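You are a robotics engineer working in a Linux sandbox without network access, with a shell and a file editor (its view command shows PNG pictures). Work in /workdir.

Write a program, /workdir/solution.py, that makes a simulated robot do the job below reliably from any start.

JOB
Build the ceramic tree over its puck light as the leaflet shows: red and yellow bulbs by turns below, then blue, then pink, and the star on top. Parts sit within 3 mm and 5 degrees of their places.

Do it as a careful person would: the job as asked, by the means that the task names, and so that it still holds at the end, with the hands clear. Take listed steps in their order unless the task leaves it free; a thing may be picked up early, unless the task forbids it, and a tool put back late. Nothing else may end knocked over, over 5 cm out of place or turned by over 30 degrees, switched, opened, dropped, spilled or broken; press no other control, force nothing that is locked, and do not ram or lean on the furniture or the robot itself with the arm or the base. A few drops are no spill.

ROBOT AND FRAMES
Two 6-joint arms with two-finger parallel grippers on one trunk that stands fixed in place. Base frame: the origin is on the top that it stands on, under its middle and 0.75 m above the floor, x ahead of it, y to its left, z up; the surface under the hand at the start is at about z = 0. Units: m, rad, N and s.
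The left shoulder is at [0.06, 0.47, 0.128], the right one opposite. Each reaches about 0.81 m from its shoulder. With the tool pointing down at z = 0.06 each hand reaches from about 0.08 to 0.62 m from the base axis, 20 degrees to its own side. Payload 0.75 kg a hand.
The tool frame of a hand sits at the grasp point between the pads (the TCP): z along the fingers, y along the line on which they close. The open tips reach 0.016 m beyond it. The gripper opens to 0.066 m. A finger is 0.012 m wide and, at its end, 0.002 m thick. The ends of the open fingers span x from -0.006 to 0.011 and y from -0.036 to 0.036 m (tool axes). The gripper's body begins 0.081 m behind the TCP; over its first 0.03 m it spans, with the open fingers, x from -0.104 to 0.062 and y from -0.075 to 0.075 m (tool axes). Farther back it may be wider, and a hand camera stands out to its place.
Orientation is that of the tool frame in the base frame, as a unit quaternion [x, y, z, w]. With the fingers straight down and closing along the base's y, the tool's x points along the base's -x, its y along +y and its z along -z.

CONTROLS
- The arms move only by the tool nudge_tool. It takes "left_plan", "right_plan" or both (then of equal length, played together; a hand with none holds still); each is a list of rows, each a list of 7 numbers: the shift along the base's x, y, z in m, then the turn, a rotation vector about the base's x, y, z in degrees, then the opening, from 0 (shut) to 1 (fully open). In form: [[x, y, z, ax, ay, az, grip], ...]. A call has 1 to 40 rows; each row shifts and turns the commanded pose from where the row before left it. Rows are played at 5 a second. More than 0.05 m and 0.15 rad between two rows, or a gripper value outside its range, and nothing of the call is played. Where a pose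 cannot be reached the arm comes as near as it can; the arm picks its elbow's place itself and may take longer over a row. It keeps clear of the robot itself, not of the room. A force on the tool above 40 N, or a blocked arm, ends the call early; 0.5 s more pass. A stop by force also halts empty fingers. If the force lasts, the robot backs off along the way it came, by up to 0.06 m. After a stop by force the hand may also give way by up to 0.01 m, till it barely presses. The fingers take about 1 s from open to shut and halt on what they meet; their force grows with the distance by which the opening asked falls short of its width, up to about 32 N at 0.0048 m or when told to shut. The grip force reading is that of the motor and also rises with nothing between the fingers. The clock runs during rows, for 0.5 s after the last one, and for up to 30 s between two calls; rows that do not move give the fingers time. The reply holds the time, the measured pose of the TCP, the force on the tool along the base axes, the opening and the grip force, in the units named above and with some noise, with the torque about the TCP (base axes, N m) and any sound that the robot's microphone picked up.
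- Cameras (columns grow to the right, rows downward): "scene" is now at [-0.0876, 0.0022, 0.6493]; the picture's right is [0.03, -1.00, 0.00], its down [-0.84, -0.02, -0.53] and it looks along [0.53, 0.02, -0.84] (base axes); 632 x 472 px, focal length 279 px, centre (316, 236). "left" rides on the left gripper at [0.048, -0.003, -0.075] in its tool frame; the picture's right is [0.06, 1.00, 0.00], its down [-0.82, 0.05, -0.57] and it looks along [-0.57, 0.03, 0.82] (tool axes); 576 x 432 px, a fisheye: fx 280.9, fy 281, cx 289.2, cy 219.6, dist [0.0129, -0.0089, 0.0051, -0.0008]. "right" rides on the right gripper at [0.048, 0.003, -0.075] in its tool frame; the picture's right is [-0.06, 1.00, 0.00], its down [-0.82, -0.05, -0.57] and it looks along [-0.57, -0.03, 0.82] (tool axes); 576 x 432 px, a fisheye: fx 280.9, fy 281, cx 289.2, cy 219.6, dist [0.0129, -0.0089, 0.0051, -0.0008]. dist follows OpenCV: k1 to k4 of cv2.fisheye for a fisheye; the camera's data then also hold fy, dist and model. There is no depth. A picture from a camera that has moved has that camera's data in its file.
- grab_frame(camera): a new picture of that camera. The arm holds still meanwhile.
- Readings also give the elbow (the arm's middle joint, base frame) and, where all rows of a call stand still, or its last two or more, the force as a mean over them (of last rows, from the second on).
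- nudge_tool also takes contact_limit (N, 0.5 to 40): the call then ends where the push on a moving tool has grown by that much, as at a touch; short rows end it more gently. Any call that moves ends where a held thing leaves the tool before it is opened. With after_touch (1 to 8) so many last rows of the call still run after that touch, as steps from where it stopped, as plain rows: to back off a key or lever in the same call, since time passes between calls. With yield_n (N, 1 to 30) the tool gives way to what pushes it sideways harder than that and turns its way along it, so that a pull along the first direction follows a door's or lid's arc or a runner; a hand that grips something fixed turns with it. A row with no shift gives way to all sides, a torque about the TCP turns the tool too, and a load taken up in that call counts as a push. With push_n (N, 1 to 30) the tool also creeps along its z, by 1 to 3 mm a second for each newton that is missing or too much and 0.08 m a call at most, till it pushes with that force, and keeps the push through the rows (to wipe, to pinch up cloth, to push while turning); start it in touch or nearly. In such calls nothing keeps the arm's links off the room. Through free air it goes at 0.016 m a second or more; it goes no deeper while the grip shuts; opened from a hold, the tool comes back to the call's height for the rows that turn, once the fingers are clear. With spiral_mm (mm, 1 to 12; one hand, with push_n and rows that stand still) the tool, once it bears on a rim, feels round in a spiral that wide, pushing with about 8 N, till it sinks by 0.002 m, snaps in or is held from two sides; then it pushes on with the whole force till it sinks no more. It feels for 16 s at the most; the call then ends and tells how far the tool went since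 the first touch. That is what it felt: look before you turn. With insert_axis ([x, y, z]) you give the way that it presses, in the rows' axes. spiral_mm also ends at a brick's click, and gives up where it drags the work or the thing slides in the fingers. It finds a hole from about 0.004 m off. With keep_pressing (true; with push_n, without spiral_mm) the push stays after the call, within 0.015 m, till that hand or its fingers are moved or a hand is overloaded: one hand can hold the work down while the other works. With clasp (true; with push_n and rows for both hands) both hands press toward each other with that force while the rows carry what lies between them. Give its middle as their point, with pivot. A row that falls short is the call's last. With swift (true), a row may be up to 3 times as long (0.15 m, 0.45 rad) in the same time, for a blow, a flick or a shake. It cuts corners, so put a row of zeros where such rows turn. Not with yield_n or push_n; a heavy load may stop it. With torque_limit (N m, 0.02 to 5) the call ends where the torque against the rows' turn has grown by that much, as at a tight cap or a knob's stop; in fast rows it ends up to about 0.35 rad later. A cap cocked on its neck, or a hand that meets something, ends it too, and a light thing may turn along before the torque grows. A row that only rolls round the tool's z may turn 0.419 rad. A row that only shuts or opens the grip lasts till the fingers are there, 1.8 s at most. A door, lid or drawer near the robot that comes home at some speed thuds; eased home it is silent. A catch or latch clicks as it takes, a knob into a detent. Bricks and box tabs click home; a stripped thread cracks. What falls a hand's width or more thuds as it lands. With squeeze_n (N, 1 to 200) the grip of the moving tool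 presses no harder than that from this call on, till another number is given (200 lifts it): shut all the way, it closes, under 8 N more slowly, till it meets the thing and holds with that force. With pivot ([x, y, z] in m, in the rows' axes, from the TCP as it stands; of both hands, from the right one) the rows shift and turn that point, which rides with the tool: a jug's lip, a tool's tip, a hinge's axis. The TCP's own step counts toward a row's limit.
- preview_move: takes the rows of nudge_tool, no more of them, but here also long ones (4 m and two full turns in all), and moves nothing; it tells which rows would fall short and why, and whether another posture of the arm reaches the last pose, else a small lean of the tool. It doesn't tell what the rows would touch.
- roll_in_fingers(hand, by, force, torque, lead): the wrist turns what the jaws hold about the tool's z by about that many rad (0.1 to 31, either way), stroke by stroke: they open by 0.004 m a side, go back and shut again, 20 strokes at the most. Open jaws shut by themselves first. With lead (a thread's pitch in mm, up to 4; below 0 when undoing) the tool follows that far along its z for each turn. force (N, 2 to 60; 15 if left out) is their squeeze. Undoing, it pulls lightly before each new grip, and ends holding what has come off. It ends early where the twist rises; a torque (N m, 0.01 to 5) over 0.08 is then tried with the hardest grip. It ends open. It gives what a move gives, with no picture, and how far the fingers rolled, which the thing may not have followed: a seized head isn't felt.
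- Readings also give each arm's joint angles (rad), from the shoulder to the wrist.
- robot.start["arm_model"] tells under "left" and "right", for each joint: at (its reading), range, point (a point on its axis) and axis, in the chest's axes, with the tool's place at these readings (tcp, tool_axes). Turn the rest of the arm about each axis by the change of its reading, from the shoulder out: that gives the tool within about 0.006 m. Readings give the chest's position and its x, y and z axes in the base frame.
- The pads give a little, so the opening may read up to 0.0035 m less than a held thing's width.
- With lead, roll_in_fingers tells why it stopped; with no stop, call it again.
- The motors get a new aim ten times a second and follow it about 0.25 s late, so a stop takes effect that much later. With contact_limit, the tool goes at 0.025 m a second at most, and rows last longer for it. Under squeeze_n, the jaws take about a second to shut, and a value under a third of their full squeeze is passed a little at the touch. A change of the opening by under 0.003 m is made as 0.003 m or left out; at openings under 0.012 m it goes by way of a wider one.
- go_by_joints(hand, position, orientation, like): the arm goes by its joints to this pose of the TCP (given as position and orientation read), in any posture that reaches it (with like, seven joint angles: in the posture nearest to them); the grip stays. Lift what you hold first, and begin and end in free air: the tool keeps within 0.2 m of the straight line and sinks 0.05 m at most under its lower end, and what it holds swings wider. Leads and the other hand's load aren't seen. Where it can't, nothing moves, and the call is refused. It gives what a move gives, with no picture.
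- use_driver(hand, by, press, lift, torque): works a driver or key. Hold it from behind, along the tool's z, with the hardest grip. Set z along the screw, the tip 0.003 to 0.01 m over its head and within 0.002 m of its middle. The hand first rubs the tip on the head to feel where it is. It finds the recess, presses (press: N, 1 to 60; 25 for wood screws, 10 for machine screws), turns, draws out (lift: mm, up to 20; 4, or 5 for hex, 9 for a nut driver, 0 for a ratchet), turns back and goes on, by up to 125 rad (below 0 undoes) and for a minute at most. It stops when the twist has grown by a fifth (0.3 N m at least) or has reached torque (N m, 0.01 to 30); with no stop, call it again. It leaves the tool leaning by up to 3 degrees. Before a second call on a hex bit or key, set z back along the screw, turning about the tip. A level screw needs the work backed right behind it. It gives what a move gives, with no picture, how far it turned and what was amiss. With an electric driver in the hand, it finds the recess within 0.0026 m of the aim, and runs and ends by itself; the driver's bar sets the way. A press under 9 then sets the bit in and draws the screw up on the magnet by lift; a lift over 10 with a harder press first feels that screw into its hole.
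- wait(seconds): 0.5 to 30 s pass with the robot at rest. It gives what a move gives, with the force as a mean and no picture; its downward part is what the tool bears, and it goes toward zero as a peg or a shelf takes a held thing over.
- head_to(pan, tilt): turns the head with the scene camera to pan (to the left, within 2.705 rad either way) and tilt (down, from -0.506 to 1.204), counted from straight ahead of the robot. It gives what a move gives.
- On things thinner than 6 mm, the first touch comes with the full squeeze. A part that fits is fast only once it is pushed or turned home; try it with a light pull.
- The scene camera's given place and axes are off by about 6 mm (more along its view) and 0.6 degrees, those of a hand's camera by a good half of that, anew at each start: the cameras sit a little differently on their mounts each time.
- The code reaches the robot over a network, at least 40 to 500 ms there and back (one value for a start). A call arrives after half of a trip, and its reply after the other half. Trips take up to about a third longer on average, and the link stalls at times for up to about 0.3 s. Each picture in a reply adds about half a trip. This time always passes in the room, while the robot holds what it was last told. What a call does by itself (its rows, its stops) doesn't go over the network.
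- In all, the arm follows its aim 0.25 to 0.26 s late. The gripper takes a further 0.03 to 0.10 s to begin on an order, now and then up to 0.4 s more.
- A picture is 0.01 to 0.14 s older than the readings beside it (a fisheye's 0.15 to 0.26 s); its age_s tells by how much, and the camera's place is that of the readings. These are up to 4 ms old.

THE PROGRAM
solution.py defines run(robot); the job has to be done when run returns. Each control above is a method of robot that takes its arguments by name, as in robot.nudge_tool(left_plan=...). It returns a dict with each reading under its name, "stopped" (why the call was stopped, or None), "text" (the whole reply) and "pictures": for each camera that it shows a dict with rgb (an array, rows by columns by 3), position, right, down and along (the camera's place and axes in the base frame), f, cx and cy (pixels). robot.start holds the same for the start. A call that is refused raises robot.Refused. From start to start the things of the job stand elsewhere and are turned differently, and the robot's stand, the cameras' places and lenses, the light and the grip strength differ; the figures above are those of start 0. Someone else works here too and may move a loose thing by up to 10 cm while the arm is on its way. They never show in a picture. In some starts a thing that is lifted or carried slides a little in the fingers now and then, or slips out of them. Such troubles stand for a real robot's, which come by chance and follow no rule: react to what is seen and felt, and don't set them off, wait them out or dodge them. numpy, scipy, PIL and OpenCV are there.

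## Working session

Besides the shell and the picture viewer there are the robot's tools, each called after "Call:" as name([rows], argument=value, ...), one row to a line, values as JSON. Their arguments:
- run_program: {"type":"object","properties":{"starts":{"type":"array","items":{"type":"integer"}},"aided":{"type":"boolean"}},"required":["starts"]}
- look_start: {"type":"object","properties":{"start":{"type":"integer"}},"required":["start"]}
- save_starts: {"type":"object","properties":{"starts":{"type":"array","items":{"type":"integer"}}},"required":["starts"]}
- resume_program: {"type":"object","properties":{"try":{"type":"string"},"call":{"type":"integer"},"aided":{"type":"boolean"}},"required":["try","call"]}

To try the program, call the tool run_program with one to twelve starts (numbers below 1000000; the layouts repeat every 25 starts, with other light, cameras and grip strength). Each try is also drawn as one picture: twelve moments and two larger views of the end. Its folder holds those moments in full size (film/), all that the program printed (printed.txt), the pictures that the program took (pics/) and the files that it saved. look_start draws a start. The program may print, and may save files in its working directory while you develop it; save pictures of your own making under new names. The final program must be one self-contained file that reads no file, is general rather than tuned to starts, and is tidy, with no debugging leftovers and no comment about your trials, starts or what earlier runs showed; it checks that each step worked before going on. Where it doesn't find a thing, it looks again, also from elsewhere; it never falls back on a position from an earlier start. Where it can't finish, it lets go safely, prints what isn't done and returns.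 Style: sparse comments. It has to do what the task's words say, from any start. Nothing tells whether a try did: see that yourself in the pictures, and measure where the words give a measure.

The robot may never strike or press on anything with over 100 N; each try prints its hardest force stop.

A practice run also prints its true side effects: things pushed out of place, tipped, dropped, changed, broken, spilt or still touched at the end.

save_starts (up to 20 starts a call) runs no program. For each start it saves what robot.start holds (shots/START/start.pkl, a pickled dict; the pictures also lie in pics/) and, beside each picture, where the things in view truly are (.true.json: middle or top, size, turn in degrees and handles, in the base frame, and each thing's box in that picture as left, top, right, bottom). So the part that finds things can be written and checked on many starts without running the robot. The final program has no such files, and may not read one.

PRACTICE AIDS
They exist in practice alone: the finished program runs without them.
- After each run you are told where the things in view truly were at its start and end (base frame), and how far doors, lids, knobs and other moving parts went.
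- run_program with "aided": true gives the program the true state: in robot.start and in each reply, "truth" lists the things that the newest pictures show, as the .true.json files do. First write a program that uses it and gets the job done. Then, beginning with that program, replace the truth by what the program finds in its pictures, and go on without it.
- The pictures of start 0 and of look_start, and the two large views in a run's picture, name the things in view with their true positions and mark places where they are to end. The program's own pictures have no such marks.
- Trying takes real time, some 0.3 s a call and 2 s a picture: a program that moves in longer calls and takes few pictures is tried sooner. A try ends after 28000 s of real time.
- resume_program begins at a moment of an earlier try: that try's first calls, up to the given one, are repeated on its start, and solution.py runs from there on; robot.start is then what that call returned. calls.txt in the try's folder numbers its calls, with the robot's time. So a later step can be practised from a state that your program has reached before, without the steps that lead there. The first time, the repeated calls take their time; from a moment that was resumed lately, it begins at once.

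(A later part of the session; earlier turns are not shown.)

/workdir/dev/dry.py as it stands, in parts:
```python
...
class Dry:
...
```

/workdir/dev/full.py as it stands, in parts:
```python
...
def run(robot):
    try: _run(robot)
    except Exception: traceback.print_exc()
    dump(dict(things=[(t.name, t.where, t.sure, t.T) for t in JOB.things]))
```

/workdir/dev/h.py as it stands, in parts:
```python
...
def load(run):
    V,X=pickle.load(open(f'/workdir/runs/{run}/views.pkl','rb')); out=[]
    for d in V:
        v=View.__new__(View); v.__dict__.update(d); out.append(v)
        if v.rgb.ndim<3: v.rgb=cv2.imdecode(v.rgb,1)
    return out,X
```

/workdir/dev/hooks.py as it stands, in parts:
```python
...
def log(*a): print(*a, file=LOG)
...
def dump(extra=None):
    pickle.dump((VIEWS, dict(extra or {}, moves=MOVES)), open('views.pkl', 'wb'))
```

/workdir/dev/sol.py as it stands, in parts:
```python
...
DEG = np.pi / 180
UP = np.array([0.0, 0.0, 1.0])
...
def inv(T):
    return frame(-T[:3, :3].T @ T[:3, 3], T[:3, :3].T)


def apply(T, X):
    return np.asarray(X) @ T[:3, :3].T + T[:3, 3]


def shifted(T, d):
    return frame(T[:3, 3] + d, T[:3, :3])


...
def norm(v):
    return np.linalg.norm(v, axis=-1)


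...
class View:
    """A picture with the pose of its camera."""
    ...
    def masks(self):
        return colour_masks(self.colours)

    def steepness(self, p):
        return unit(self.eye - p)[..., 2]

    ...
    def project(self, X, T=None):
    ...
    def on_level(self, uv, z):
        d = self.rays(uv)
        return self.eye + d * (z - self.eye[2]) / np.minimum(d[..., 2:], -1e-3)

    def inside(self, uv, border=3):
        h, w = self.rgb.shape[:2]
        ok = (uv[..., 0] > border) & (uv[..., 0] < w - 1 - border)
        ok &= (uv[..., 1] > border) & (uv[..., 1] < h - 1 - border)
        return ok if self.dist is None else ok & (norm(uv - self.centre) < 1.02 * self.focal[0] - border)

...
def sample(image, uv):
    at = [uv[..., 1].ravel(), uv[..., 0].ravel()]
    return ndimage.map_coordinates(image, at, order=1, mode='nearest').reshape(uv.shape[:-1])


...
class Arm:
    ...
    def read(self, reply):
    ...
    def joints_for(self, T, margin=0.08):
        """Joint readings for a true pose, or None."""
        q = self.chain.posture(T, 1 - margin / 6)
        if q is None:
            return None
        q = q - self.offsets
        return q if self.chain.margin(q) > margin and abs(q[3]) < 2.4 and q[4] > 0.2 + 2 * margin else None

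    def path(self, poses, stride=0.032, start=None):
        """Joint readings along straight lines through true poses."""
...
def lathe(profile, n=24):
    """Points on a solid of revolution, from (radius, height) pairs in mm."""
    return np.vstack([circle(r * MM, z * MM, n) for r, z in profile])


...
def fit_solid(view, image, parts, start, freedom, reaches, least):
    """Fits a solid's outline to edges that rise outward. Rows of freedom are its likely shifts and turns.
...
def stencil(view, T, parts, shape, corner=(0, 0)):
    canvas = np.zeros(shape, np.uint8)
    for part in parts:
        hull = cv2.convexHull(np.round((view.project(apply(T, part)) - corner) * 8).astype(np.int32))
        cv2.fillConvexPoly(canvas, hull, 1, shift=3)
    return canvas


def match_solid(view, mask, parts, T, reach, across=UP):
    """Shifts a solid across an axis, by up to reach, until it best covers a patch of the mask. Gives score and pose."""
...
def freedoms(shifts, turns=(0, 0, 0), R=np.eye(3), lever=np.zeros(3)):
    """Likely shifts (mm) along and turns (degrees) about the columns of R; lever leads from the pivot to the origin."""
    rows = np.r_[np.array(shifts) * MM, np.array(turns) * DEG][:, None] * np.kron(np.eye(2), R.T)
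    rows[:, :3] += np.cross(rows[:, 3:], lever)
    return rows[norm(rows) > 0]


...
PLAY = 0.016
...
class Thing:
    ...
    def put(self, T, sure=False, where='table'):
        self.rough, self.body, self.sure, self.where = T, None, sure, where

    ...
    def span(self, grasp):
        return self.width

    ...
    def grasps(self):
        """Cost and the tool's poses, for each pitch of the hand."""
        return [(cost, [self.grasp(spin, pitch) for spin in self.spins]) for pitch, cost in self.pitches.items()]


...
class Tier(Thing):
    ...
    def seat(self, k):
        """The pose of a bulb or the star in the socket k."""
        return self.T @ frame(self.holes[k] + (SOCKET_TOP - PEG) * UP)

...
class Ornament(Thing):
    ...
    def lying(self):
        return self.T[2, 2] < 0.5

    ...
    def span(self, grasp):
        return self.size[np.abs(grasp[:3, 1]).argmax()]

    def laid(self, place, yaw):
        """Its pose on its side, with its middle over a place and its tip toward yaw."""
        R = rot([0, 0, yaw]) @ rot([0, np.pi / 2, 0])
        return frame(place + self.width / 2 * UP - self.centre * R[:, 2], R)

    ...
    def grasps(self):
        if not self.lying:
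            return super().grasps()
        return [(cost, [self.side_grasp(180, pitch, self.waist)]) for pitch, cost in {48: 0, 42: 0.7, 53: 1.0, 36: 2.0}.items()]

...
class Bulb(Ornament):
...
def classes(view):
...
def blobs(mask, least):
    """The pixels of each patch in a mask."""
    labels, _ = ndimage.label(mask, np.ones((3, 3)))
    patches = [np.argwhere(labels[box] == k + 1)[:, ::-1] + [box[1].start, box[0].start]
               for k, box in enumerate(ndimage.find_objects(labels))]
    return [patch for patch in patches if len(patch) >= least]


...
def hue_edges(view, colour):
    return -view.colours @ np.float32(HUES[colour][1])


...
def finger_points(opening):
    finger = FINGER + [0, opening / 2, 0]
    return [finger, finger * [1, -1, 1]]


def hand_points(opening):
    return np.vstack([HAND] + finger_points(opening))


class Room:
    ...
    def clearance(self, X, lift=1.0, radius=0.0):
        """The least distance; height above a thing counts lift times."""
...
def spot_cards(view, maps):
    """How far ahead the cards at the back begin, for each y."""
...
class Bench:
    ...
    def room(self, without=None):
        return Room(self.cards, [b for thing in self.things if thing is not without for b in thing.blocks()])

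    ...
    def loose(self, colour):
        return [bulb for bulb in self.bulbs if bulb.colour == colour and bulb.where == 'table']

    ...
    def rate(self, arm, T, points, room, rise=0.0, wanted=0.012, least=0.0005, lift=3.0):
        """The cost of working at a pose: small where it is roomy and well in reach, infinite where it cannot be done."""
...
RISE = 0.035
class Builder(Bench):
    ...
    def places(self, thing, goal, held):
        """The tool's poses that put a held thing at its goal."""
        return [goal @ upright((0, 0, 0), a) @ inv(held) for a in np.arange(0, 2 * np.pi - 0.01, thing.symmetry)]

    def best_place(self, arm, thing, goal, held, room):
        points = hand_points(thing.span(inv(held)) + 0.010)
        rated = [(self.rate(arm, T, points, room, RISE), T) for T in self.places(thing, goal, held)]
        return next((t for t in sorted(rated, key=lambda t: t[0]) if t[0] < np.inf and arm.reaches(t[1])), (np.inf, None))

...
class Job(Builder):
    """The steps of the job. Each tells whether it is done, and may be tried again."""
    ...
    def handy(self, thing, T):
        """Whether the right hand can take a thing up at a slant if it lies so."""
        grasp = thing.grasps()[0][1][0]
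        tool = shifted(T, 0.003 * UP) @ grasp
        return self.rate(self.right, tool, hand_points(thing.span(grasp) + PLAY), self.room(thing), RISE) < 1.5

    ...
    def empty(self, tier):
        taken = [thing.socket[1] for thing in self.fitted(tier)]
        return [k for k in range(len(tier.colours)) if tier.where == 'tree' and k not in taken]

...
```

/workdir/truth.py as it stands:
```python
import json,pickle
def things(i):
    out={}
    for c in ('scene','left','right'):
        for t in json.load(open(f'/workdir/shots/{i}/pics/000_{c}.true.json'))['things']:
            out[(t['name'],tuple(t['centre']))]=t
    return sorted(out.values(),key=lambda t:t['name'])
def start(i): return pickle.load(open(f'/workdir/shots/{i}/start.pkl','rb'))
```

View /workdir/v/a.png

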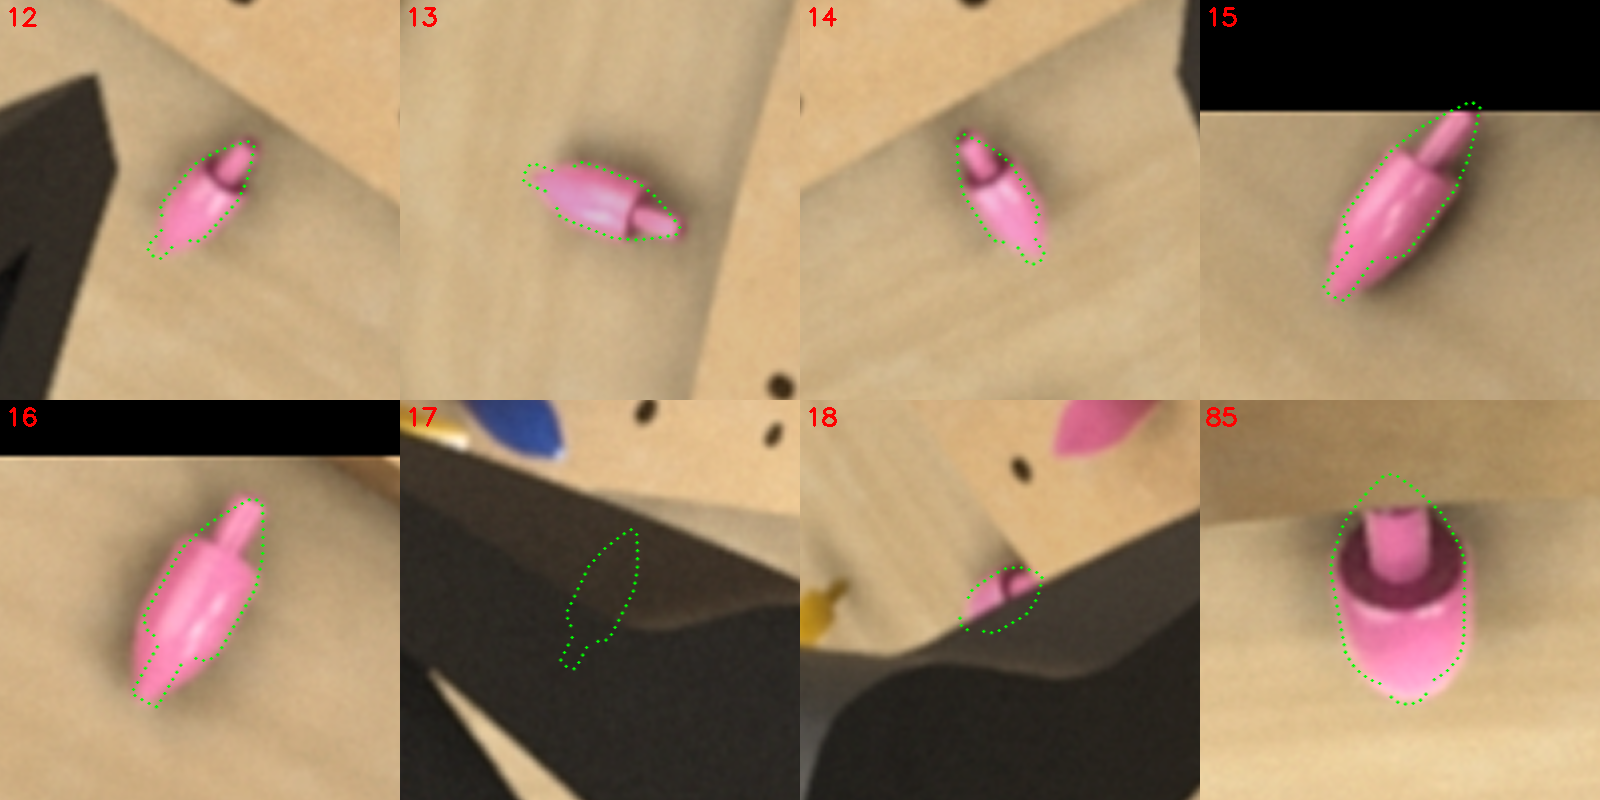

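```bash
cd /workdir/dev; cat > t43.py <<'E'
from h import *
import glob,os
# collect lying-bulb sightings with truth
D=[]
for run in sorted(glob.glob('/workdir/runs/020_*')):
    V,X=load(os.path.basename(run))
    for n,v in enumerate(V):
        if v.thing: continue
        for t in v.truth or []:
            if 'bulb' in t['name'] and 60<t['tilt']<120 and t['centre'][2]<0.03:
                box=t.get('box')
                if box is None: continue
                c=np.array([(box[0]+box[2])/2,(box[1]+box[3])/2])
                if not v.inside(c,15): continue
                D.append((os.path.basename(run),n,t['name'].split()[0],c,t['yaw'],t['centre'],v))
print(len(D))
pickle.dump(D,open('/tmp/lying.pkl','wb'))
print(V[0].truth[0])
E
python3 t43.py
```

```text
0
{'name': 'puck light', 'centre': [0.186, -0.008, 0.018], 'size': [0.037, 0.037, 0.036], 'yaw': 96.0, 'tilt': 0, 'foot_top_z': [0.0, 0.036]}
```

```bash
cd /workdir; sed -n '/^class View/,/^# ---/p' src/a_core.py; grep -n "def fit_outline" -A32 src/*.py | cut -d- -f3- | head -50
```

```text
class View:
    """A picture with the pose of its camera."""

    def __init__(self, picture, T=None):
        self.rgb = picture['rgb']
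        self.focal = np.array([picture['f'], picture.get('fy', picture['f'])])
        self.centre = np.array([picture['cx'], picture['cy']])
        self.dist = np.array(picture['dist']) if picture.get('model') == 'fisheye' else None
        axes = np.array([picture['right'], picture['down'], picture['along']]).T
        self.T = frame(picture['position'], Rotation.from_matrix(axes).as_matrix()) if T is None else T

    @property
    def eye(self):
        return self.T[:3, 3]

    @cached_property
    def colours(self):
        """The picture, balanced so that the table top has the colour WOOD."""
        h, w = self.rgb.shape[:2]
        uv = np.mgrid[4:w:8, 4:h:8].reshape(2, -1).T
        X, c = self.on_level(uv, 0.0), self.rgb[uv[:, 1], uv[:, 0]].astype(np.float32)
        a, b = chroma(c)
        wood = (np.abs(X[:, 0] - 0.25) < 0.3) & (np.abs(X[:, 1]) < 0.55) & (np.hypot(a, b) < 0.17) & (c[:, 1] > 60)
        return self.rgb * (WOOD / np.median(c[wood], axis=0) if wood.sum() > 40 else np.float32(1))

    @cached_property
    def masks(self):
        return colour_masks(self.colours)

    def steepness(self, p):
        return unit(self.eye - p)[..., 2]

    def _stretch(self, angle):
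        a = angle * angle
        k = self.dist
        return 1 + a * (k[0] + a * (k[1] + a * (k[2] + a * k[3])))

    def project(self, X, T=None):
        T = self.T if T is None else T
        d = (np.asarray(X) - T[:3, 3]) @ T[:3, :3]
        if self.dist is None:
            return self.centre + self.focal * d[..., :2] / np.maximum(d[..., 2:], 1e-3)
        r = np.hypot(d[..., 0], d[..., 1]) + 1e-12
        angle = np.minimum(np.arctan2(r, d[..., 2]), 1.6)
        return self.centre + self.focal * d[..., :2] * (angle * self._stretch(angle) / r)[..., None]

    def rays(self, uv):
        m = (np.asarray(uv, float) - self.centre) / self.focal
        if self.dist is None:
            d = unit(np.concatenate([m, np.ones_like(m[..., :1])], -1))
        else:
            r = norm(m)[..., None] + 1e-12
            angle = r / self._stretch(r / self._stretch(r))
            d = np.concatenate([m / r * np.sin(angle), np.cos(angle)], -1)
        return d @ self.T[:3, :3].T

    def on_level(self, uv, z):
        d = self.rays(uv)
        return self.eye + d * (z - self.eye[2]) / np.minimum(d[..., 2:], -1e-3)

    def inside(self, uv, border=3):
        h, w = self.rgb.shape[:2]
        ok = (uv[..., 0] > border) & (uv[..., 0] < w - 1 - border)
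        ok &= (uv[..., 1] > border) & (uv[..., 1] < h - 1 - border)
        return ok if self.dist is None else ok & (norm(uv - self.centre) < 1.02 * self.focal[0] - border)

    def flatten(self, image, T, half, step):
        """The image as seen on the xy plane of T (rows along x), and where that is in view."""
        g = np.arange(-half, half + step / 2, step)
        X = np.stack([*np.meshgrid(g, g, indexing='ij'), np.zeros((len(g), len(g)))], -1)
        uv = self.project(apply(T, X)).astype(np.float32)
        return cv2.remap(image, uv[..., 0], uv[..., 1], cv2.INTER_LINEAR), self.inside(uv), X


def chroma(colours):
    """How much redder and how much bluer than wood."""
    c = np.log(colours + 8) - np.log(WOOD + 8)
    return c[..., 0] - c[..., 1], c[..., 2] - c[..., 1]


def sample(image, uv):
    at = [uv[..., 1].ravel(), uv[..., 0].ravel()]
    return ndimage.map_coordinates(image, at, order=1, mode='nearest').reshape(uv.shape[:-1])


def find_edges(image, uv, normals, reach):
    """Offset and strength of the steepest rise along each normal."""
    t = np.arange(-reach - 2, reach + 2.01, 0.5)
    v = sample(image, uv[:, None] + normals[:, None] * t[:, None])
    rise, t = v[:, 4:] - v[:, :-4], t[2:-2]
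    k, rows = rise[:, 2:-2].argmax(1) + 2, np.arange(len(uv))
    near = np.stack([rise[rows, k + j] for j in range(-2, 3)], 1)
    w = np.clip(near - 0.3 * near[:, 2:3], 0, None) + 1e-9
    return t[k] + 0.5 * (w @ np.arange(-2, 3)) / w.sum(1), near[:, 2]


def fit_outline(image, outline, x, sigma, reaches, least, mean=None):
    """Moves the parameters x until outline(x), pixels with normals, lies on rising edges.

    Returns them with their information matrix and the share of the outline that was found.
    """
    start, prior = x.copy() if mean is None else mean, np.diag(np.asarray(sigma, float) ** -2)
    for reach in reaches:
        uv, normals = outline(x)
        offset, strength = find_edges(image, uv, normals, reach)
        J = np.einsum('nij,ni->nj', derivative(lambda y: outline(y)[0], x, uv), normals)
        step = np.zeros(len(x))
        for scale in (reach, reach / 2, reach / 4, reach / 5):
            w = (strength > least) / (1 + ((offset - J @ step) / scale) ** 2)
            H = J.T @ (J * w[:, None]) + prior
            step = np.linalg.solve(H, J.T @ (w * offset) + prior @ (start - x))
        x = x + step
    return x, H, np.mean((strength > least) & (np.abs(offset - J @ step) < 0.8))

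src/a_core.py:277:def fit_outline(image, outline, x, sigma, reaches, least, mean=None):
    """Moves the parameters x until outline(x), pixels with normals, lies on rising edges.

    Returns them with their information matrix and the share of the outline that was found.
    """
    start, prior = x.copy() if mean is None else mean, np.diag(np.asarray(sigma, float) ** -2)
    for reach in reaches:
        uv, normals = outline(x)
        offset, strength = find_edges(image, uv, normals, reach)
        J = np.einsum('nij,ni->nj', derivative(lambda y: outline(y)[0], x, uv), normals)
        step = np.zeros(len(x))
        for scale in (reach, reach / 2, reach / 4, reach / 5):
            w = (strength > least) / (1 + ((offset - J @ step) / scale) ** 2)
            H = J.T @ (J * w[:, None]) + prior
            step = np.linalg.solve(H, J.T @ (w * offset) + prior @ (start - x))
        x = x + step
    return x, H, np.mean((strength > least) & (np.abs(offset - J @ step) < 0.8))
```

```bash
cd /workdir/dev; cat > t43.py <<'E'
from h import *
import glob,os
D=[]
for run in sorted(glob.glob('/workdir/runs/02[0-9]_*')):
    if not os.path.exists(run+'/views.pkl'): continue
    V,X=load(os.path.basename(run))
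    for n,v in enumerate(V):
        if v.thing: continue
        for t in v.truth or []:
            if 'bulb' in t['name'] and 60<t['tilt']<120 and t['centre'][2]<0.03:
                col=t['name'].split()[0]; p=np.array(t['centre'])
                if norm(p-v.eye)>0.26: continue
                P=[b for b in blobs(v.masks[col],25) if norm(v.on_level(b.mean(0),0.006)-p)<0.022]
                if not P: continue
                b=max(P,key=len); c=b.mean(0); place=v.on_level(c,0.018)
                uv=v.project(place+lathe([(13,0),(6.5,0)],10))
                hid=cv2.dilate(stencil(v,v.tool,finger_points(v.width),v.rgb.shape[:2]),np.ones((7,7)))
                if not v.inside(uv,6).all() or sample(hid,uv).any() or v.steepness(place)<0.8: continue
                D.append((os.path.basename(run),n,col,c,t['yaw'],p,v))
    for v in V: v.__dict__.pop('masks',None); v.__dict__.pop('colours',None)
print(len(D))
pickle.dump(D,open('/tmp/lying.pkl','wb'))
E
python3 t43.py; cat > t44.py <<'E'
from h import *
D=pickle.load(open('/tmp/lying.pkl','rb'))
for run,n,col,c,yaw,p,v in D:
    b=Bulb(col); place=v.on_level(c,0.0061)-0.0061*UP
    out=[]
    for a in (yaw-90,yaw+90):
        s,T=match_solid(v,v.masks[col],b.parts,b.laid(place,a*DEG),0.012)
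        T2,share=fit_solid(v,hue_edges(v,col),b.parts,T,freedoms((4,4,0),(0,0,15)),(4,3,2),12)
        out+= [s,match_solid(v,v.masks[col],b.parts,T2,0)[0],share]
    print(run,n,col,'d %.0f st %.2f'%(norm(place-v.eye)*1000,v.steepness(place)),np.round(out,2), 'dq %.2f'%((out[1]+out[2]-out[4]-out[5])/2))
    v.__dict__.pop('masks',None); v.__dict__.pop('colours',None)
E
python3 t44.py
```

```text
33
020_start21 5 yellow d 211 st 0.82 [0.77 0.78 0.88 0.74 0.73 0.72] dq 0.11
020_start21 12 yellow d 261 st 0.82 [0.66 0.67 0.89 0.66 0.66 0.68] dq 0.11
020_start21 13 yellow d 231 st 0.92 [0.56 0.56 0.63 0.57 0.57 0.84] dq -0.11
020_start21 14 yellow d 250 st 0.84 [0.53 0.52 0.69 0.53 0.52 0.64] dq 0.02
020_start21 14 yellow d 227 st 0.93 [0.79 0.8  0.94 0.78 0.77 0.61] dq 0.18
020_start21 14 blue d 221 st 0.95 [0.86 0.87 0.96 0.83 0.82 0.62] dq 0.20
020_start21 15 yellow d 184 st 0.98 [0.85 0.85 0.97 0.75 0.75 0.56] dq 0.26
020_start21 15 blue d 181 st 1.00 [0.87 0.88 0.99 0.82 0.8  0.57] dq 0.25
020_start21 16 yellow d 178 st 1.00 [0.87 0.86 0.96 0.76 0.76 0.59] dq 0.23
020_start21 16 blue d 182 st 0.98 [0.89 0.88 1.   0.82 0.8  0.58] dq 0.26
020_start21 17 yellow d 193 st 0.90 [0.74 0.73 0.92 0.69 0.67 0.59] dq 0.19
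020_start21 17 blue d 183 st 0.95 [0.89 0.88 1.   0.82 0.81 0.58] dq 0.25
020_start21 21 blue d 133 st 0.95 [0.87 0.89 0.98 0.79 0.79 0.51] dq 0.29
020_start21 22 blue d 136 st 0.94 [0.93 0.91 0.99 0.81 0.81 0.49] dq 0.30
020_start21 23 blue d 170 st 0.85 [0.85 0.85 0.95 0.8  0.8  0.59] dq 0.20
020_start21 24 yellow d 134 st 0.94 [0.79 0.79 0.93 0.67 0.68 0.51] dq 0.27
020_start21 25 yellow d 170 st 0.85 [0.9  0.89 0.93 0.82 0.82 0.61] dq 0.20
020_start21 41 yellow d 135 st 0.94 [0.74 0.72 0.42 0.74 0.75 0.73] dq -0.17
020_start21 42 yellow d 170 st 0.93 [0.79 0.79 0.56 0.84 0.86 0.87] dq -0.19
020_start3 14 red d 244 st 0.85 [0.65 0.65 0.96 0.63 0.63 0.57] dq 0.20
020_start3 17 red d 186 st 0.97 [0.71 0.71 0.94 0.66 0.65 0.57] dq 0.21
020_start3 36 red d 131 st 0.95 [0.73 0.72 0.98 0.63 0.62 0.54] dq 0.27
020_start3 37 red d 167 st 0.93 [0.73 0.73 1.   0.67 0.67 0.51] dq 0.28
020_start6 8 pink d 245 st 0.85 [0.82 0.84 0.92 0.77 0.77 0.62] dq 0.18
020_start6 12 pink d 252 st 0.84 [0.81 0.82 0.9  0.81 0.82 0.68] dq 0.12
020_start6 13 pink d 246 st 0.86 [0.51 0.52 0.96 0.49 0.5  0.6 ] dq 0.18
020_start6 14 pink d 249 st 0.83 [0.72 0.74 0.88 0.74 0.73 0.62] dq 0.13
020_start6 16 pink d 185 st 0.97 [0.93 0.93 0.95 0.84 0.83 0.59] dq 0.23
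020_start6 104 pink d 168 st 0.93 [0.85 0.85 0.57 0.93 0.93 0.97] dq -0.24
020_start9 13 blue d 265 st 0.81 [0.81 0.79 1.   0.79 0.79 0.62] dq 0.19
020_start9 63 blue d 135 st 0.94 [0.85 0.88 0.98 0.78 0.79 0.52] dq 0.27
020_start9 64 blue d 139 st 0.99 [0.89 0.9  0.93 0.79 0.78 0.49] dq 0.28
020_start9 65 blue d 170 st 0.92 [0.88 0.88 0.99 0.82 0.82 0.59] dq 0.22
```

```bash
cd /workdir; grep -n "STEP\|plan\|sight\|TROUBLE\|set_down" runs/020_start21/log.txt | sed -n 22,110p | cut -c1-220 | uniq -f1 -c | cut -c1-220
```

```text
      1 76:  sight ('yellow bulb', False, array([ 283.6, -126. ,    0. ,    0. ,    0. ,    0. ]), 'moved', array([0., 0., 0., 0., 0., 0.]))
      1 79:  sight ('blue bulb', True, array([ 105.6, -164.7,   -0. ,    0. ,    0. ,    0. ]), 'moved', array([  7. , -18.7,  -0. ,   0. ,   0. ,   0. ]))
      1 82:  sight ('blue bulb', True, array([ 102.8, -352. ,   -0. ,    0. ,    0. ,    0. ]), 'moved', array([  4.2, -16.7,  -0. ,   0. ,   0. ,   0. ]))
      1 85:  sight ('yellow bulb', True, array([ 333.7, -422.7,   -0. ,    0. ,    0. ,    0. ]), 'moved', array([  1.6, -21.8,  -0. ,   0. ,   0. ,   0. ]))
      1 86:STEP clear_site [] 90.7
      2 87:  plan ('blue bulb', np.float64(3.49), 'right', 90)
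      1 93:  sight ('blue bulb', np.True_, array([ 266.7, -169.1,    6.1,  -71. ,   68.1,   71. ]), 'moved', array([ 1.3, -0.6,  0. ,  0. ,  0. ,  0.2]))
      1 94:TROUBLE the puck light has been moved
      1 96:STEP clear_site [] 99.2
      2 97:  plan ('blue bulb', np.float64(4.69), 'right', 90)
      1 103:  sight ('blue bulb', np.True_, array([ 266.5, -169.2,    6.1,  -71. ,   68.2,   71. ]), 'moved', array([-0.2, -0. ,  0. , -0. ,  0. , -0.1]))
      1 111:   move set_down r [ 379.2 -502.5   16.4] err [ 0.9 -0.1 -0.8  0.2  0.2  0.2] w 11.9 F [0.3 0.8 4.1] 122.4  
      1 116:  sight ('blue bulb', True, array([ 392.7, -512. ,    6.1, -107.1,   34.1,  107.1]), 'moved', array([ 0.6,  0.1, -0. ,  0. ,  0. ,  0.1]))
      2 117:  plan ('yellow bulb', np.float64(0.3), 'right', 90)
      1 123:  sight ('yellow bulb', np.True_, array([ 296.3, -171.1,    6.1,  -70. ,   68.8,   70. ]), 'moved', array([0.9, 0.2, 0. , 0. , 0. , 0.4]))
      1 131:   move set_down r [ 279.4 -503.    16.9] err [ 0.7 -0.1  0.4 -0.1 -0.1 -0.2] w 11.9 F [ 0.4 -0.2 -0.5] 152.2  
      1 136:  sight ('yellow bulb', True, array([ 293.2, -513.6,    6.1, -105.3,   36.4,  105.3]), 'moved', array([ 1.6, -0.6, -0. , -0. , -0. , -0.2]))
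      1 137:STEP fit_puck [] 157.9
      1 140:  sight ('puck light', True, array([126.2, -16.2,   0. ,   0. ,   0. ,   0. ]), 'moved', array([ 2.8, -0.2,  0. ,  0. ,  0. ,  0. ]))
      1 141:  plan ('puck light', np.float64(0.07), 'right', 0)
      1 144:  sight ('puck light', True, array([126.2, -16.2,   0. ,   0. ,   0. ,   0. ]), 'moved', array([-0.1, -0. ,  0. ,  0. ,  0. ,  0. ]))
      1 164:  sight ('puck light', True, array([311.7, -53.4,  35.1,   0. ,   0. ,   0. ]), 'moved', array([-0.5, -0.6,  0. ,  0. ,  0. ,  0. ]))
      1 165:STEP fit_tier ['large tier'] 192.2
      1 170:  sight ('large tier', True, array([404.4, 292.9,  -0.1,   0. ,   0. ,  12.8]), 'moved', array([-0.1, -0. , -0. ,  0. , -0. ,  0.1]))
      1 171:  plan ('large tier', np.float64(0.66), 'left', 10)
      1 175:  sight ('large tier', True, array([404.5, 292.9,  -0. ,   0. ,   0. ,  12.8]), 'moved', array([ 0.1, -0. ,  0. , -0. ,  0. , -0.1]))
      1 198:  sight ('large tier', True, array([312.8, -53. ,  36.2,  -0. ,   0.2, 118.8]), 'moved', array([ 0.7, -0.2,  1.1, -0.1,  0. , -0.1]))
      1 203:  sight ('large tier', True, array([313.2, -53.1,  36. ,  -0.1,   0.1, 119.2]), 'moved', array([ 0.4, -0.1, -0.2,  0. , -0.1,  0.4]))
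      1 207:  sight ('large tier', True, array([313.3, -53.1,  35.9,  -0.1,   0. , 119.2]), 'moved', array([ 0.2, -0. , -0.1,  0. , -0.1,  0. ]))
      1 211:  sight ('large tier', True, array([313.1, -53.1,  35.9,  -0. ,   0.1, 119.1]), 'moved', array([-0.3,  0. , -0. ,  0. ,  0.1, -0.1]))
      1 212:STEP fit_bulbs [] 245.5
      1 213:STEP fit_bulb ['large tier'] 245.5
      4 214:  plan ('red bulb', np.float64(0.23), 'right', 0)
      1 222:  sight ('red bulb', np.True_, array([ 224.1, -204.2,    7.5,    0. ,    0. ,    0. ]), 'moved', array([ 0.6,  0.5, -0. ,  0. ,  0. ,  0. ]))
      1 245:STEP fit_bulb ['large tier'] 275.6
      2 246:  plan ('yellow bulb', np.float64(6.03), 'right', 54)
      1 248:  plan ('yellow bulb', inf, None, None)
      1 249:  plan ('yellow bulb', np.float64(6.03), 'right', 54)
      2 250:  plan ('yellow bulb', np.float64(0.37), 'right', 90)
      1 256:  sight ('yellow bulb', np.True_, array([ 363.9, -284. ,    6.1,  127. ,    0.5, -127. ]), 'moved', array([-0.3, -1.3,  0. ,  0. ,  0. , -0.6]))
      1 264:   move set_down r [ 476.5 -298.    16.8] err [-0.3 -0.3  0.1 -0.2 -0.   0.3] w 11.9 F [0.7 0.6 0.4] 295.6  
      1 269:STEP fit_bulb ['large tier'] 300.9
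      1 272:  sight ('yellow bulb', True, array([ 464.4, -313.9,    6.1,  -40.8,   83.1,   40.8]), 'moved', array([ -23.5,  -30.5,   -0. ,   -0. ,   -0. , -180. ]))
      2 273:  plan ('yellow bulb', np.float64(3.06), 'right', 54)
      1 275:  plan ('yellow bulb', inf, None, None)
      2 276:  plan ('yellow bulb', np.float64(3.06), 'right', 54)
      1 282:  sight ('yellow bulb', np.True_, array([ 464.9, -313.4,    6.1,  -40.8,   83.1,   40.8]), 'moved', array([ 0.5,  0.6,  0. ,  0. , -0. ,  0. ]))
      1 307:STEP fit_bulb ['large tier'] 339.5
      1 308:  plan ('red bulb', np.float64(0.19), 'right', 0)
      1 309:  plan ('red bulb', np.float64(0.18), 'right', 0)
      1 310:  plan ('red bulb', np.float64(0.19), 'right', 0)
      1 315:  sight ('red bulb', np.True_, array([ 265.1, -246.5,    7.5,    0. ,    0. ,    0. ]), 'moved', array([-0.8, -0.4, -0. ,  0. ,  0. ,  0. ]))
      1 342:STEP fit_bulb ['large tier'] 376.7
      3 343:  plan ('yellow bulb', inf, None, None)
      1 346:TROUBLE no grasp of the yellow bulb lets it be put in place
      1 347:STEP fit_bulb ['large tier'] 376.7
      3 348:  plan ('yellow bulb', inf, None, None)
      1 351:TROUBLE no grasp of the yellow bulb lets it be put in place
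      1 352:STEP fit_bulb ['large tier'] 376.7
      3 353:  plan ('yellow bulb', inf, None, None)
      1 356:TROUBLE no grasp of the yellow bulb lets it be put in place
      1 357:STEP fit_bulb ['large tier'] 376.7
      3 358:  plan ('yellow bulb', inf, None, None)
      1 361:TROUBLE no grasp of the yellow bulb lets it be put in place
      1 362:STEP fit_bulb ['large tier'] 376.7
      3 363:  plan ('yellow bulb', inf, None, None)
      1 366:TROUBLE no grasp of the yellow bulb lets it be put in place
      1 367:STEP fit_bulb ['large tier'] 376.7
      1 368:  plan ('yellow bulb', inf, None, None)
```

```bash
cd /workdir; cat dev/dry2.py; cat dev/dry.py | head -60; sed -n '/^class Chain/,/^class View/p' src/a_core.py
```

```text
"""planning and motion with perception stubbed out: dry2.py START..."""
import sys; sys.path[:0]=['/workdir','/workdir/dev']
import importlib,numpy as np,os,time
from truth import *
D='/tmp/d%d'%os.getpid(); os.mkdir(D); os.chdir(D); S=importlib.import_module('solution')
src=open('/workdir/dev/dry.py').read(); exec(src[src.index('class Dry'):src.index('S.run(')])
J=S.Job
def sight(self,view,thing): thing.sure=True; return True
J.sight=sight; J.note_base=lambda s,v:(setattr(s.base,'sure',True),True)[1]
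J.measure_held=lambda s,v:True; J.find_seat=lambda s,v,t,k:t.seat(k); J.note_turn=lambda s,*a:None; S.measure_rack=lambda v,T:T; J.note_bulbs=lambda s,*a:None; J.watch=lambda s,v:None
J.note_holes=lambda s,v,t,*a,**k:(setattr(t,'sure',True),True)[1]
J.seated=lambda s,*a:True
S.measure_coloured=lambda v,t,T,*a:(1.0,T)
def note_star(s,v):
    s.star.put(s.rack.T@S.frame(S.RACK_HOLES[10]-S.PEG*S.UP),True); return True
J.note_star=note_star
_ov=J.overview
def overview(s):
    if s.things: return
    _ov(s); tr=things(s.robot.i)
    errs=[]
    for t in s.tiers+[s.puck]:
        for x in tr:
            if x['name'].startswith(t.name.split()[0]):
                errs.append(np.array(x['centre'])*[1,1,0]-t.place); t.put(S.upright(np.array(x['centre'])*[1,1,0],np.radians(x['yaw']+90)),True)
    e=np.median(errs,0); s.base.put(S.shifted(s.base.T,e),True); s.rack.put(S.shifted(s.rack.T,0.6*e),True)
    H=S.apply(s.rack.T,S.RACK_HOLES); inr=[np.array(x['centre']) for x in tr if 'bulb' in x['name'] and x['centre'][2]>0.024]
    for _ in range(2):
        H=S.apply(s.rack.T,S.RACK_HOLES); s.rack.put(S.shifted(s.rack.T,np.mean([p-H[S.norm(H-p).argmin()] for p in inr],0)*[1,1,0]),True)
    H=S.apply(s.rack.T,S.RACK_HOLES); note_star(s,None)
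    y=min(s.loose('yellow'),key=lambda b:S.norm(b.place-s.star.place)); s.bulbs.remove(y)
    todo=list(s.bulbs)
    for x in tr:
        if 'bulb' not in x['name']: continue
        c=np.array(x['centre']); b=min([b for b in todo if b.colour in x['name']],key=lambda b:S.norm(b.place-c)); todo.remove(b)
        b.put(b.laid(c*[1,1,0],float(os.environ.get('LIE',np.random.rand()*6.28))) if x['tilt']>45 else S.frame(c-0.0185*S.UP),True)
    for b in todo:
        p=b.place+0.6*e; k=S.norm((H-p)[:,:2]).argmin()
        b.put(S.frame(H[k]-S.PEG*S.UP if s.rack.covers(p,0.005) else p),True)
J.overview=overview
_grip=S.Arm.grip
def grip(self,o,*a,**k):
    _grip(self,o,*a,**k)
    L=sys._getframe(1).f_locals
    if o==0 and 'grasp' in L: self.width=self.robot.w=L['thing'].span(L['grasp'])
S.Arm.grip=grip
for i in map(int,sys.argv[1:]):
    np.random.seed(i); d=Dry(i); d.i=i; t=time.time(); print('== start',i); S.LOG.seek(0); S.LOG.truncate(); S.run(d); import re; print('costly',' '.join('%s:%s/%s'%(a[:3],b,c) for a,b,c in re.findall(r"plan \('([a-z ]+)', (?:np.float64\()?([0-9.inf]+)\)?, \S+ (\S+)\)\n(?= +move)",open('log.txt').read()) if float(b)>1.5)); print('sim %.0f s, cpu %.0f s, views %d'%(d.t,time.time()-t,len(S.VIEWS))); S.VIEWS.clear()
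    if os.environ.get('MAP'):
        import cv2
        im=np.full((560,560,3),255,'u1'); P=lambda p:(int(-p[1]*900+80),int(540-p[0]*900))
        for b in S.JOB.room().blocks:
            c=np.array([[1,1],[1,-1],[-1,-1],[-1,1]])*b[3:5]@S.rot([0,0,b[2]])[:2,:2].T+b[:2]; g=int(max(0,200-b[6]*2000))
            pts=np.array([P(p+b[5]*S.heading(a)[:2]) for p in c for a in np.arange(24)*np.pi/12]); cv2.polylines(im,[cv2.convexHull(pts)],True,(g,g,g))
        for b in S.JOB.bulbs:
            col={'red':(0,0,255),'blue':(255,0,0),'pink':(255,0,255),'yellow':(0,190,220)}[b.colour]; cv2.circle(im,P(b.middle),4,col,-1); cv2.line(im,P(b.middle),P(S.apply(b.T,0.05*S.UP)),col,2)
        cv2.polylines(im,[np.array([P((x,y)) for y,x in zip(*S.JOB.cards)])],False,(0,128,0)); cv2.putText(im,str(i),(5,20),0,0.7,(0,0,0),2)
        MAPS=globals().get('MAPS',[])+[im]; cv2.imwrite('/workdir/v/a.png',np.vstack([np.hstack((MAPS+[im*0])[k:k+2]) for k in range(0,len(MAPS),2)]))
"""kinematic stand-in for the robot: catches plain bugs before a real try"""
import sys; sys.path[:0]=['/workdir','/workdir/dev']
import importlib,numpy as np,os
from truth import *
os.chdir('/tmp'); S=importlib.import_module('solution')
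class Dry:
    class Refused(Exception): pass
    def __init__(s,i):
        s.start=start(i); s.r=dict(s.start); s.t=0
        s.c={k:S.Chain(s.start['arm_model'][k],np.array(s.start['chest position'],float)) for k in('left','right')}
        s.q={k:np.array(s.start[k+'_joint angles'])[S.Chain.JOINTS] for k in s.c}
    def nudge_tool(s,left_plan=None,right_plan=None,**kw):
        for k,rows in(('left',left_plan),('right',right_plan)):
            for r in rows or []:
                assert np.linalg.norm(r[:3])<=0.05 and np.linalg.norm(np.radians(r[3:6]))<=0.15
                q=s.c[k].joints(S.nudged(s.c[k].pose(s.q[k]),np.r_[r[:3],np.radians(r[3:6])]),s.q[k]); assert q is not None; s.q[k]=q; s.t+=0.2
                s.r[k+'_gripper_width']=r[6]*0.066 or getattr(s,'w',0)
            s.r[k+'_joint angles']=np.insert(s.q[k],2,0); s.r[k+'_position']=s.c[k].pose(s.q[k])[:3,3]
        s.t+=0.7; s.r['time']=round(s.t,1); s.r['stopped']=None; return dict(s.r)
    def grab_frame(s,camera):
        p=dict(s.start['pictures'][camera])
        if camera!='scene': p['rgb']=p['rgb']*0+128
        return {'pictures':{camera:p}}
    def preview_move(s,**k): return {'text':'every row is in reach'}
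S.run(Dry(int(sys.argv[1])))
class Chain:
    """Kinematics of one arm."""
    JOINTS = [0, 1, 3, 4, 5, 6]

    def __init__(self, model, chest):
        self.zero = np.array(model['at'])[self.JOINTS]
        self.range = np.array(model['range'])[self.JOINTS]
        self.points = np.array(model['point'])[self.JOINTS] + chest
        self.axes = unit(np.array(model['axis'])[self.JOINTS])
        axes = Rotation.from_matrix(np.array(model['tool_axes']).T).as_matrix()
        self.tool = frame(np.array(model['tcp']) + chest, axes)
        self.shoulder = self.points[1]

    def solve(self, q):
        """The tool's pose, its Jacobian and the joints' places."""
        R, t = np.eye(3), np.zeros(3)
        axes, points = np.empty((6, 3)), np.empty((6, 3))
        for i in range(6):
            axes[i], points[i] = R @ self.axes[i], R @ self.points[i] + t
            R = R @ rot(self.axes[i] * (q[i] - self.zero[i]))
            t = points[i] - R @ self.points[i]
        T = frame(t, R) @ self.tool
        return T, np.vstack([np.cross(axes, T[:3, 3] - points).T, axes.T]), points

    def pose(self, q):
        return self.solve(q)[0]

    def joints(self, T, q):
        """Joint angles near q that give the pose T, or None."""
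        for _ in range(25):
            now, J, _ = self.solve(q)
            e = np.r_[T[:3, 3] - now[:3, 3], cv2.Rodrigues(T[:3, :3] @ now[:3, :3].T)[0].ravel()]
            if np.abs(e).max() < 2e-5:
                return q
            d = np.linalg.solve(J.T @ J + 1e-6 * np.eye(6), J.T @ e)
            q = q + d * min(1.0, 0.4 / np.abs(d).max())
        return None

    def posture(self, T, stretch):
        """The elbow-up joint angles for the pose T, or None."""
        upper, fore = norm(self.points[2] - self.shoulder), norm(self.points[4] - self.points[2])
        reach = T[:3, 3] - norm(self.tool[:3, 3] - self.points[4]) * T[:3, 2] - self.shoulder
        span = norm(reach)
        if not 0.09 < span < stretch * (upper + fore) or norm(reach[:2]) < 0.07:
            return None
        bend = np.arccos(span / (upper + fore))
        q = np.array([np.sign(self.axes[0, 2]) * np.arctan2(reach[1], reach[0]),
                      np.pi / 2 - np.arctan2(reach[2], norm(reach[:2])) - bend, 2 * bend, 0, 0, 0])
        for joint, column in ((4, 2), (3, 2), (5, 0)):
            now, J, _ = self.solve(q)
            axis, a, b = J[3:, joint], now[:3, column], T[:3, column]
            if joint == 4:
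                q[4] = np.arccos(np.clip(J[3:, 3] @ b * np.sign(J[3:, 3] @ a), -1, 1))
            else:
                q[joint] = np.arctan2(np.cross(a, b) @ axis, a @ b - (a @ axis) * (b @ axis))
        return self.joints(T, q)

    def margin(self, q):
        return min((q - self.range[:, 0]).min(), (self.range[:, 1] - q).min())


# ---------------------------------------------------------------- pictures

class View:
```

```bash
cd /workdir/dev; cat > st.py <<'E'
"""rebuild(run) -> Job with the things as they were at the end of a try"""
from h import *
import sol as S, re
src=open('/workdir/dev/dry.py').read(); exec(src[src.index('class Dry'):src.index('S.run(')])
def rebuild(run):
    V,X=load(run); i=int(run.split('start')[1])%25
    job=Job(Dry(i)); job.cards=spot_cards(View(job.robot.start['pictures']['scene']),classes(View(job.robot.start['pictures']['scene'])))
    for name,where,sure,T in X['things']:
        t=next((t for t in job.parts+[job.star] if t.name==name),None)
        if t is None: t=Bulb(name.split()[0]); job.bulbs.append(t)
        t.put(T,sure,where)
    for b in job.bulbs:
        if b.where=='tree': b.socket=min(((t,k) for t in job.tiers for k in range(len(t.colours))),key=lambda s:norm(s[0].seat(s[1])[:3,3]-b.place))
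    if 'calib' in X: job.calibration.x[:24]=X['calib'][:24]
    else:
        side=None
        for l in open(f'/workdir/runs/{run}/log.txt'):
            if l.startswith(' view'): side=l.split()[3]
            if 'note_holes' in l: job.calibration.x[getattr(job,side).index[:6]]=np.radians(eval(l[l.rindex('array(')+6:-3]))
    return job,V,X
E
cat > t45.py <<'E'
from st import *
job,V,X=rebuild('020_start21'); arm=job.right; print(np.degrees(arm.offsets))
b=[b for b in job.loose('yellow') if b.lying][0]; tier=job.tiers[0]; room=job.room(b)
print(b.T, job.handy(b,b.T), job.empty(tier))
for cost,poses in b.grasps():
    g=poses[0]; pts=hand_points(b.span(g)+PLAY)
    print(cost,'pick',job.rate(arm,shifted(b.T@g,0.003*UP),pts,room,RISE),[ (k,round(job.best_place(arm,b,tier.seat(k),inv(g),room)[0],2)) for k in job.empty(tier)])
    for k in job.empty(tier):
        print('   ',k,tier.seat(k)[:3,3],[ (round(room.clearance(apply(T,pts),3)*1000), arm.joints_for(T) is not None) for T in job.places(b,tier.seat(k),inv(g))])
E
python3 t45.py; sed -i 's/dump(dict(things=/dump(dict(calib=JOB.calibration.x, things=/' full.py
```

```text
[ 0.4  0.3 -0.3 -2.2  0.4  1.3]
[[-0.    -0.618 -0.786  0.293]
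 [ 0.    -0.786  0.618 -0.514]
 [-1.     0.     0.     0.006]
 [ 0.     0.     0.     1.   ]] True [1, 2, 5]
0 pick 0.26012749797747187 [(1, np.float64(0.21)), (2, np.float64(0.44)), (5, np.float64(6.98))]
    1 [ 0.233 -0.052  0.041] [(-8, True), (-18, True), (-23, True), (-16, True), (-18, True), (-24, True), (-18, False), (-8, False), (-1, False), (0, True), (3, True), (6, True), (10, True), (11, True), (11, True), (9, True), (5, True), (2, False), (-1, False), (-3, True)]
    2 [ 0.272 -0.121  0.041] [(3, True), (0, True), (-1, True), (-8, True), (-18, True), (-24, True), (-18, True), (-16, True), (-23, True), (-18, True), (-8, True), (-3, True), (0, True), (2, True), (5, True), (9, True), (11, False), (11, False), (10, True), (6, True)]
    5 [0.354 0.015 0.041] [(-8, True), (-3, True), (-1, False), (2, False), (5, False), (9, False), (11, False), (-1, False), (3, False), (6, False), (3, False), (0, False), (-1, True), (-8, True), (-18, True), (-24, True), (-18, False), (-15, False), (-23, True), (-18, True)]
0.7 pick 0.27571032089433256 [(1, np.float64(0.18)), (2, np.float64(0.33)), (5, inf)]
    1 [ 0.233 -0.052  0.041] [(-11, True), (-25, True), (-30, True), (-23, True), (-26, True), (-30, False), (-19, False), (-8, False), (-1, False), (0, False), (3, True), (7, True), (11, True), (11, True), (11, True), (10, True), (5, True), (2, False), (0, False), (-3, True)]
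    2 [ 0.272 -0.121  0.041] [(3, True), (0, True), (-1, True), (-8, True), (-19, True), (-30, True), (-26, False), (-24, False), (-31, True), (-25, True), (-11, True), (-3, True), (0, True), (1, True), (5, True), (10, True), (11, False), (11, False), (11, True), (7, True)]
    5 [0.354 0.015 0.041] [(-11, True), (-3, True), (-1, False), (2, False), (5, False), (9, False), (0, False), (-9, False), (-5, False), (7, False), (3, False), (0, False), (-1, True), (-8, True), (-19, True), (-30, True), (-26, False), (-23, False), (-30, True), (-25, True)]
1.0 pick 1.2817035082345323 [(1, np.float64(0.23)), (2, np.float64(0.49)), (5, np.float64(7.09))]
    1 [ 0.233 -0.052  0.041] [(-6, True), (-18, True), (-17, True), (-10, True), (-13, True), (-16, True), (-17, True), (-3, False), (-1, False), (0, True), (3, True), (6, True), (10, True), (11, True), (11, True), (9, True), (5, True), (2, False), (-1, False), (-2, True)]
    2 [ 0.272 -0.121  0.041] [(3, True), (0, True), (-1, True), (-3, True), (-17, True), (-17, True), (-13, True), (-10, True), (-17, True), (-18, True), (-6, True), (-2, True), (0, True), (2, True), (5, True), (9, True), (11, False), (11, False), (10, True), (6, True)]
    5 [0.354 0.015 0.041] [(-6, True), (-2, True), (-1, False), (2, False), (5, False), (9, False), (11, False), (11, False), (10, False), (6, False), (3, False), (0, False), (-1, True), (-3, True), (-17, True), (-16, True), (-13, True), (-10, True), (-17, True), (-18, True)]
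2.0 pick 0.34091722566655075 [(1, np.float64(0.13)), (2, np.float64(0.19)), (5, inf)]
    1 [ 0.233 -0.052  0.041] [(-13, True), (-28, True), (-35, True), (-30, True), (-32, True), (-35, False), (-22, False), (-8, False), (-3, False), (0, False), (2, True), (6, True), (11, True), (12, True), (12, True), (9, True), (5, True), (1, False), (0, True), (-5, True)]
    2 [ 0.272 -0.121  0.041] [(2, True), (1, True), (-3, True), (-8, True), (-22, True), (-35, False), (-32, False), (-30, False), (-35, False), (-28, True), (-13, True), (-5, True), (1, True), (1, True), (5, True), (9, True), (-1, True), (12, False), (5, True), (6, True)]
    5 [0.354 0.015 0.041] [(-13, True), (-5, True), (0, False), (1, False), (5, False), (10, False), (-7, False), (-21, False), (-18, False), (6, False), (2, False), (0, False), (-3, True), (-8, True), (-22, True), (-35, True), (-32, False), (-30, False), (-35, True), (-28, True)]
```

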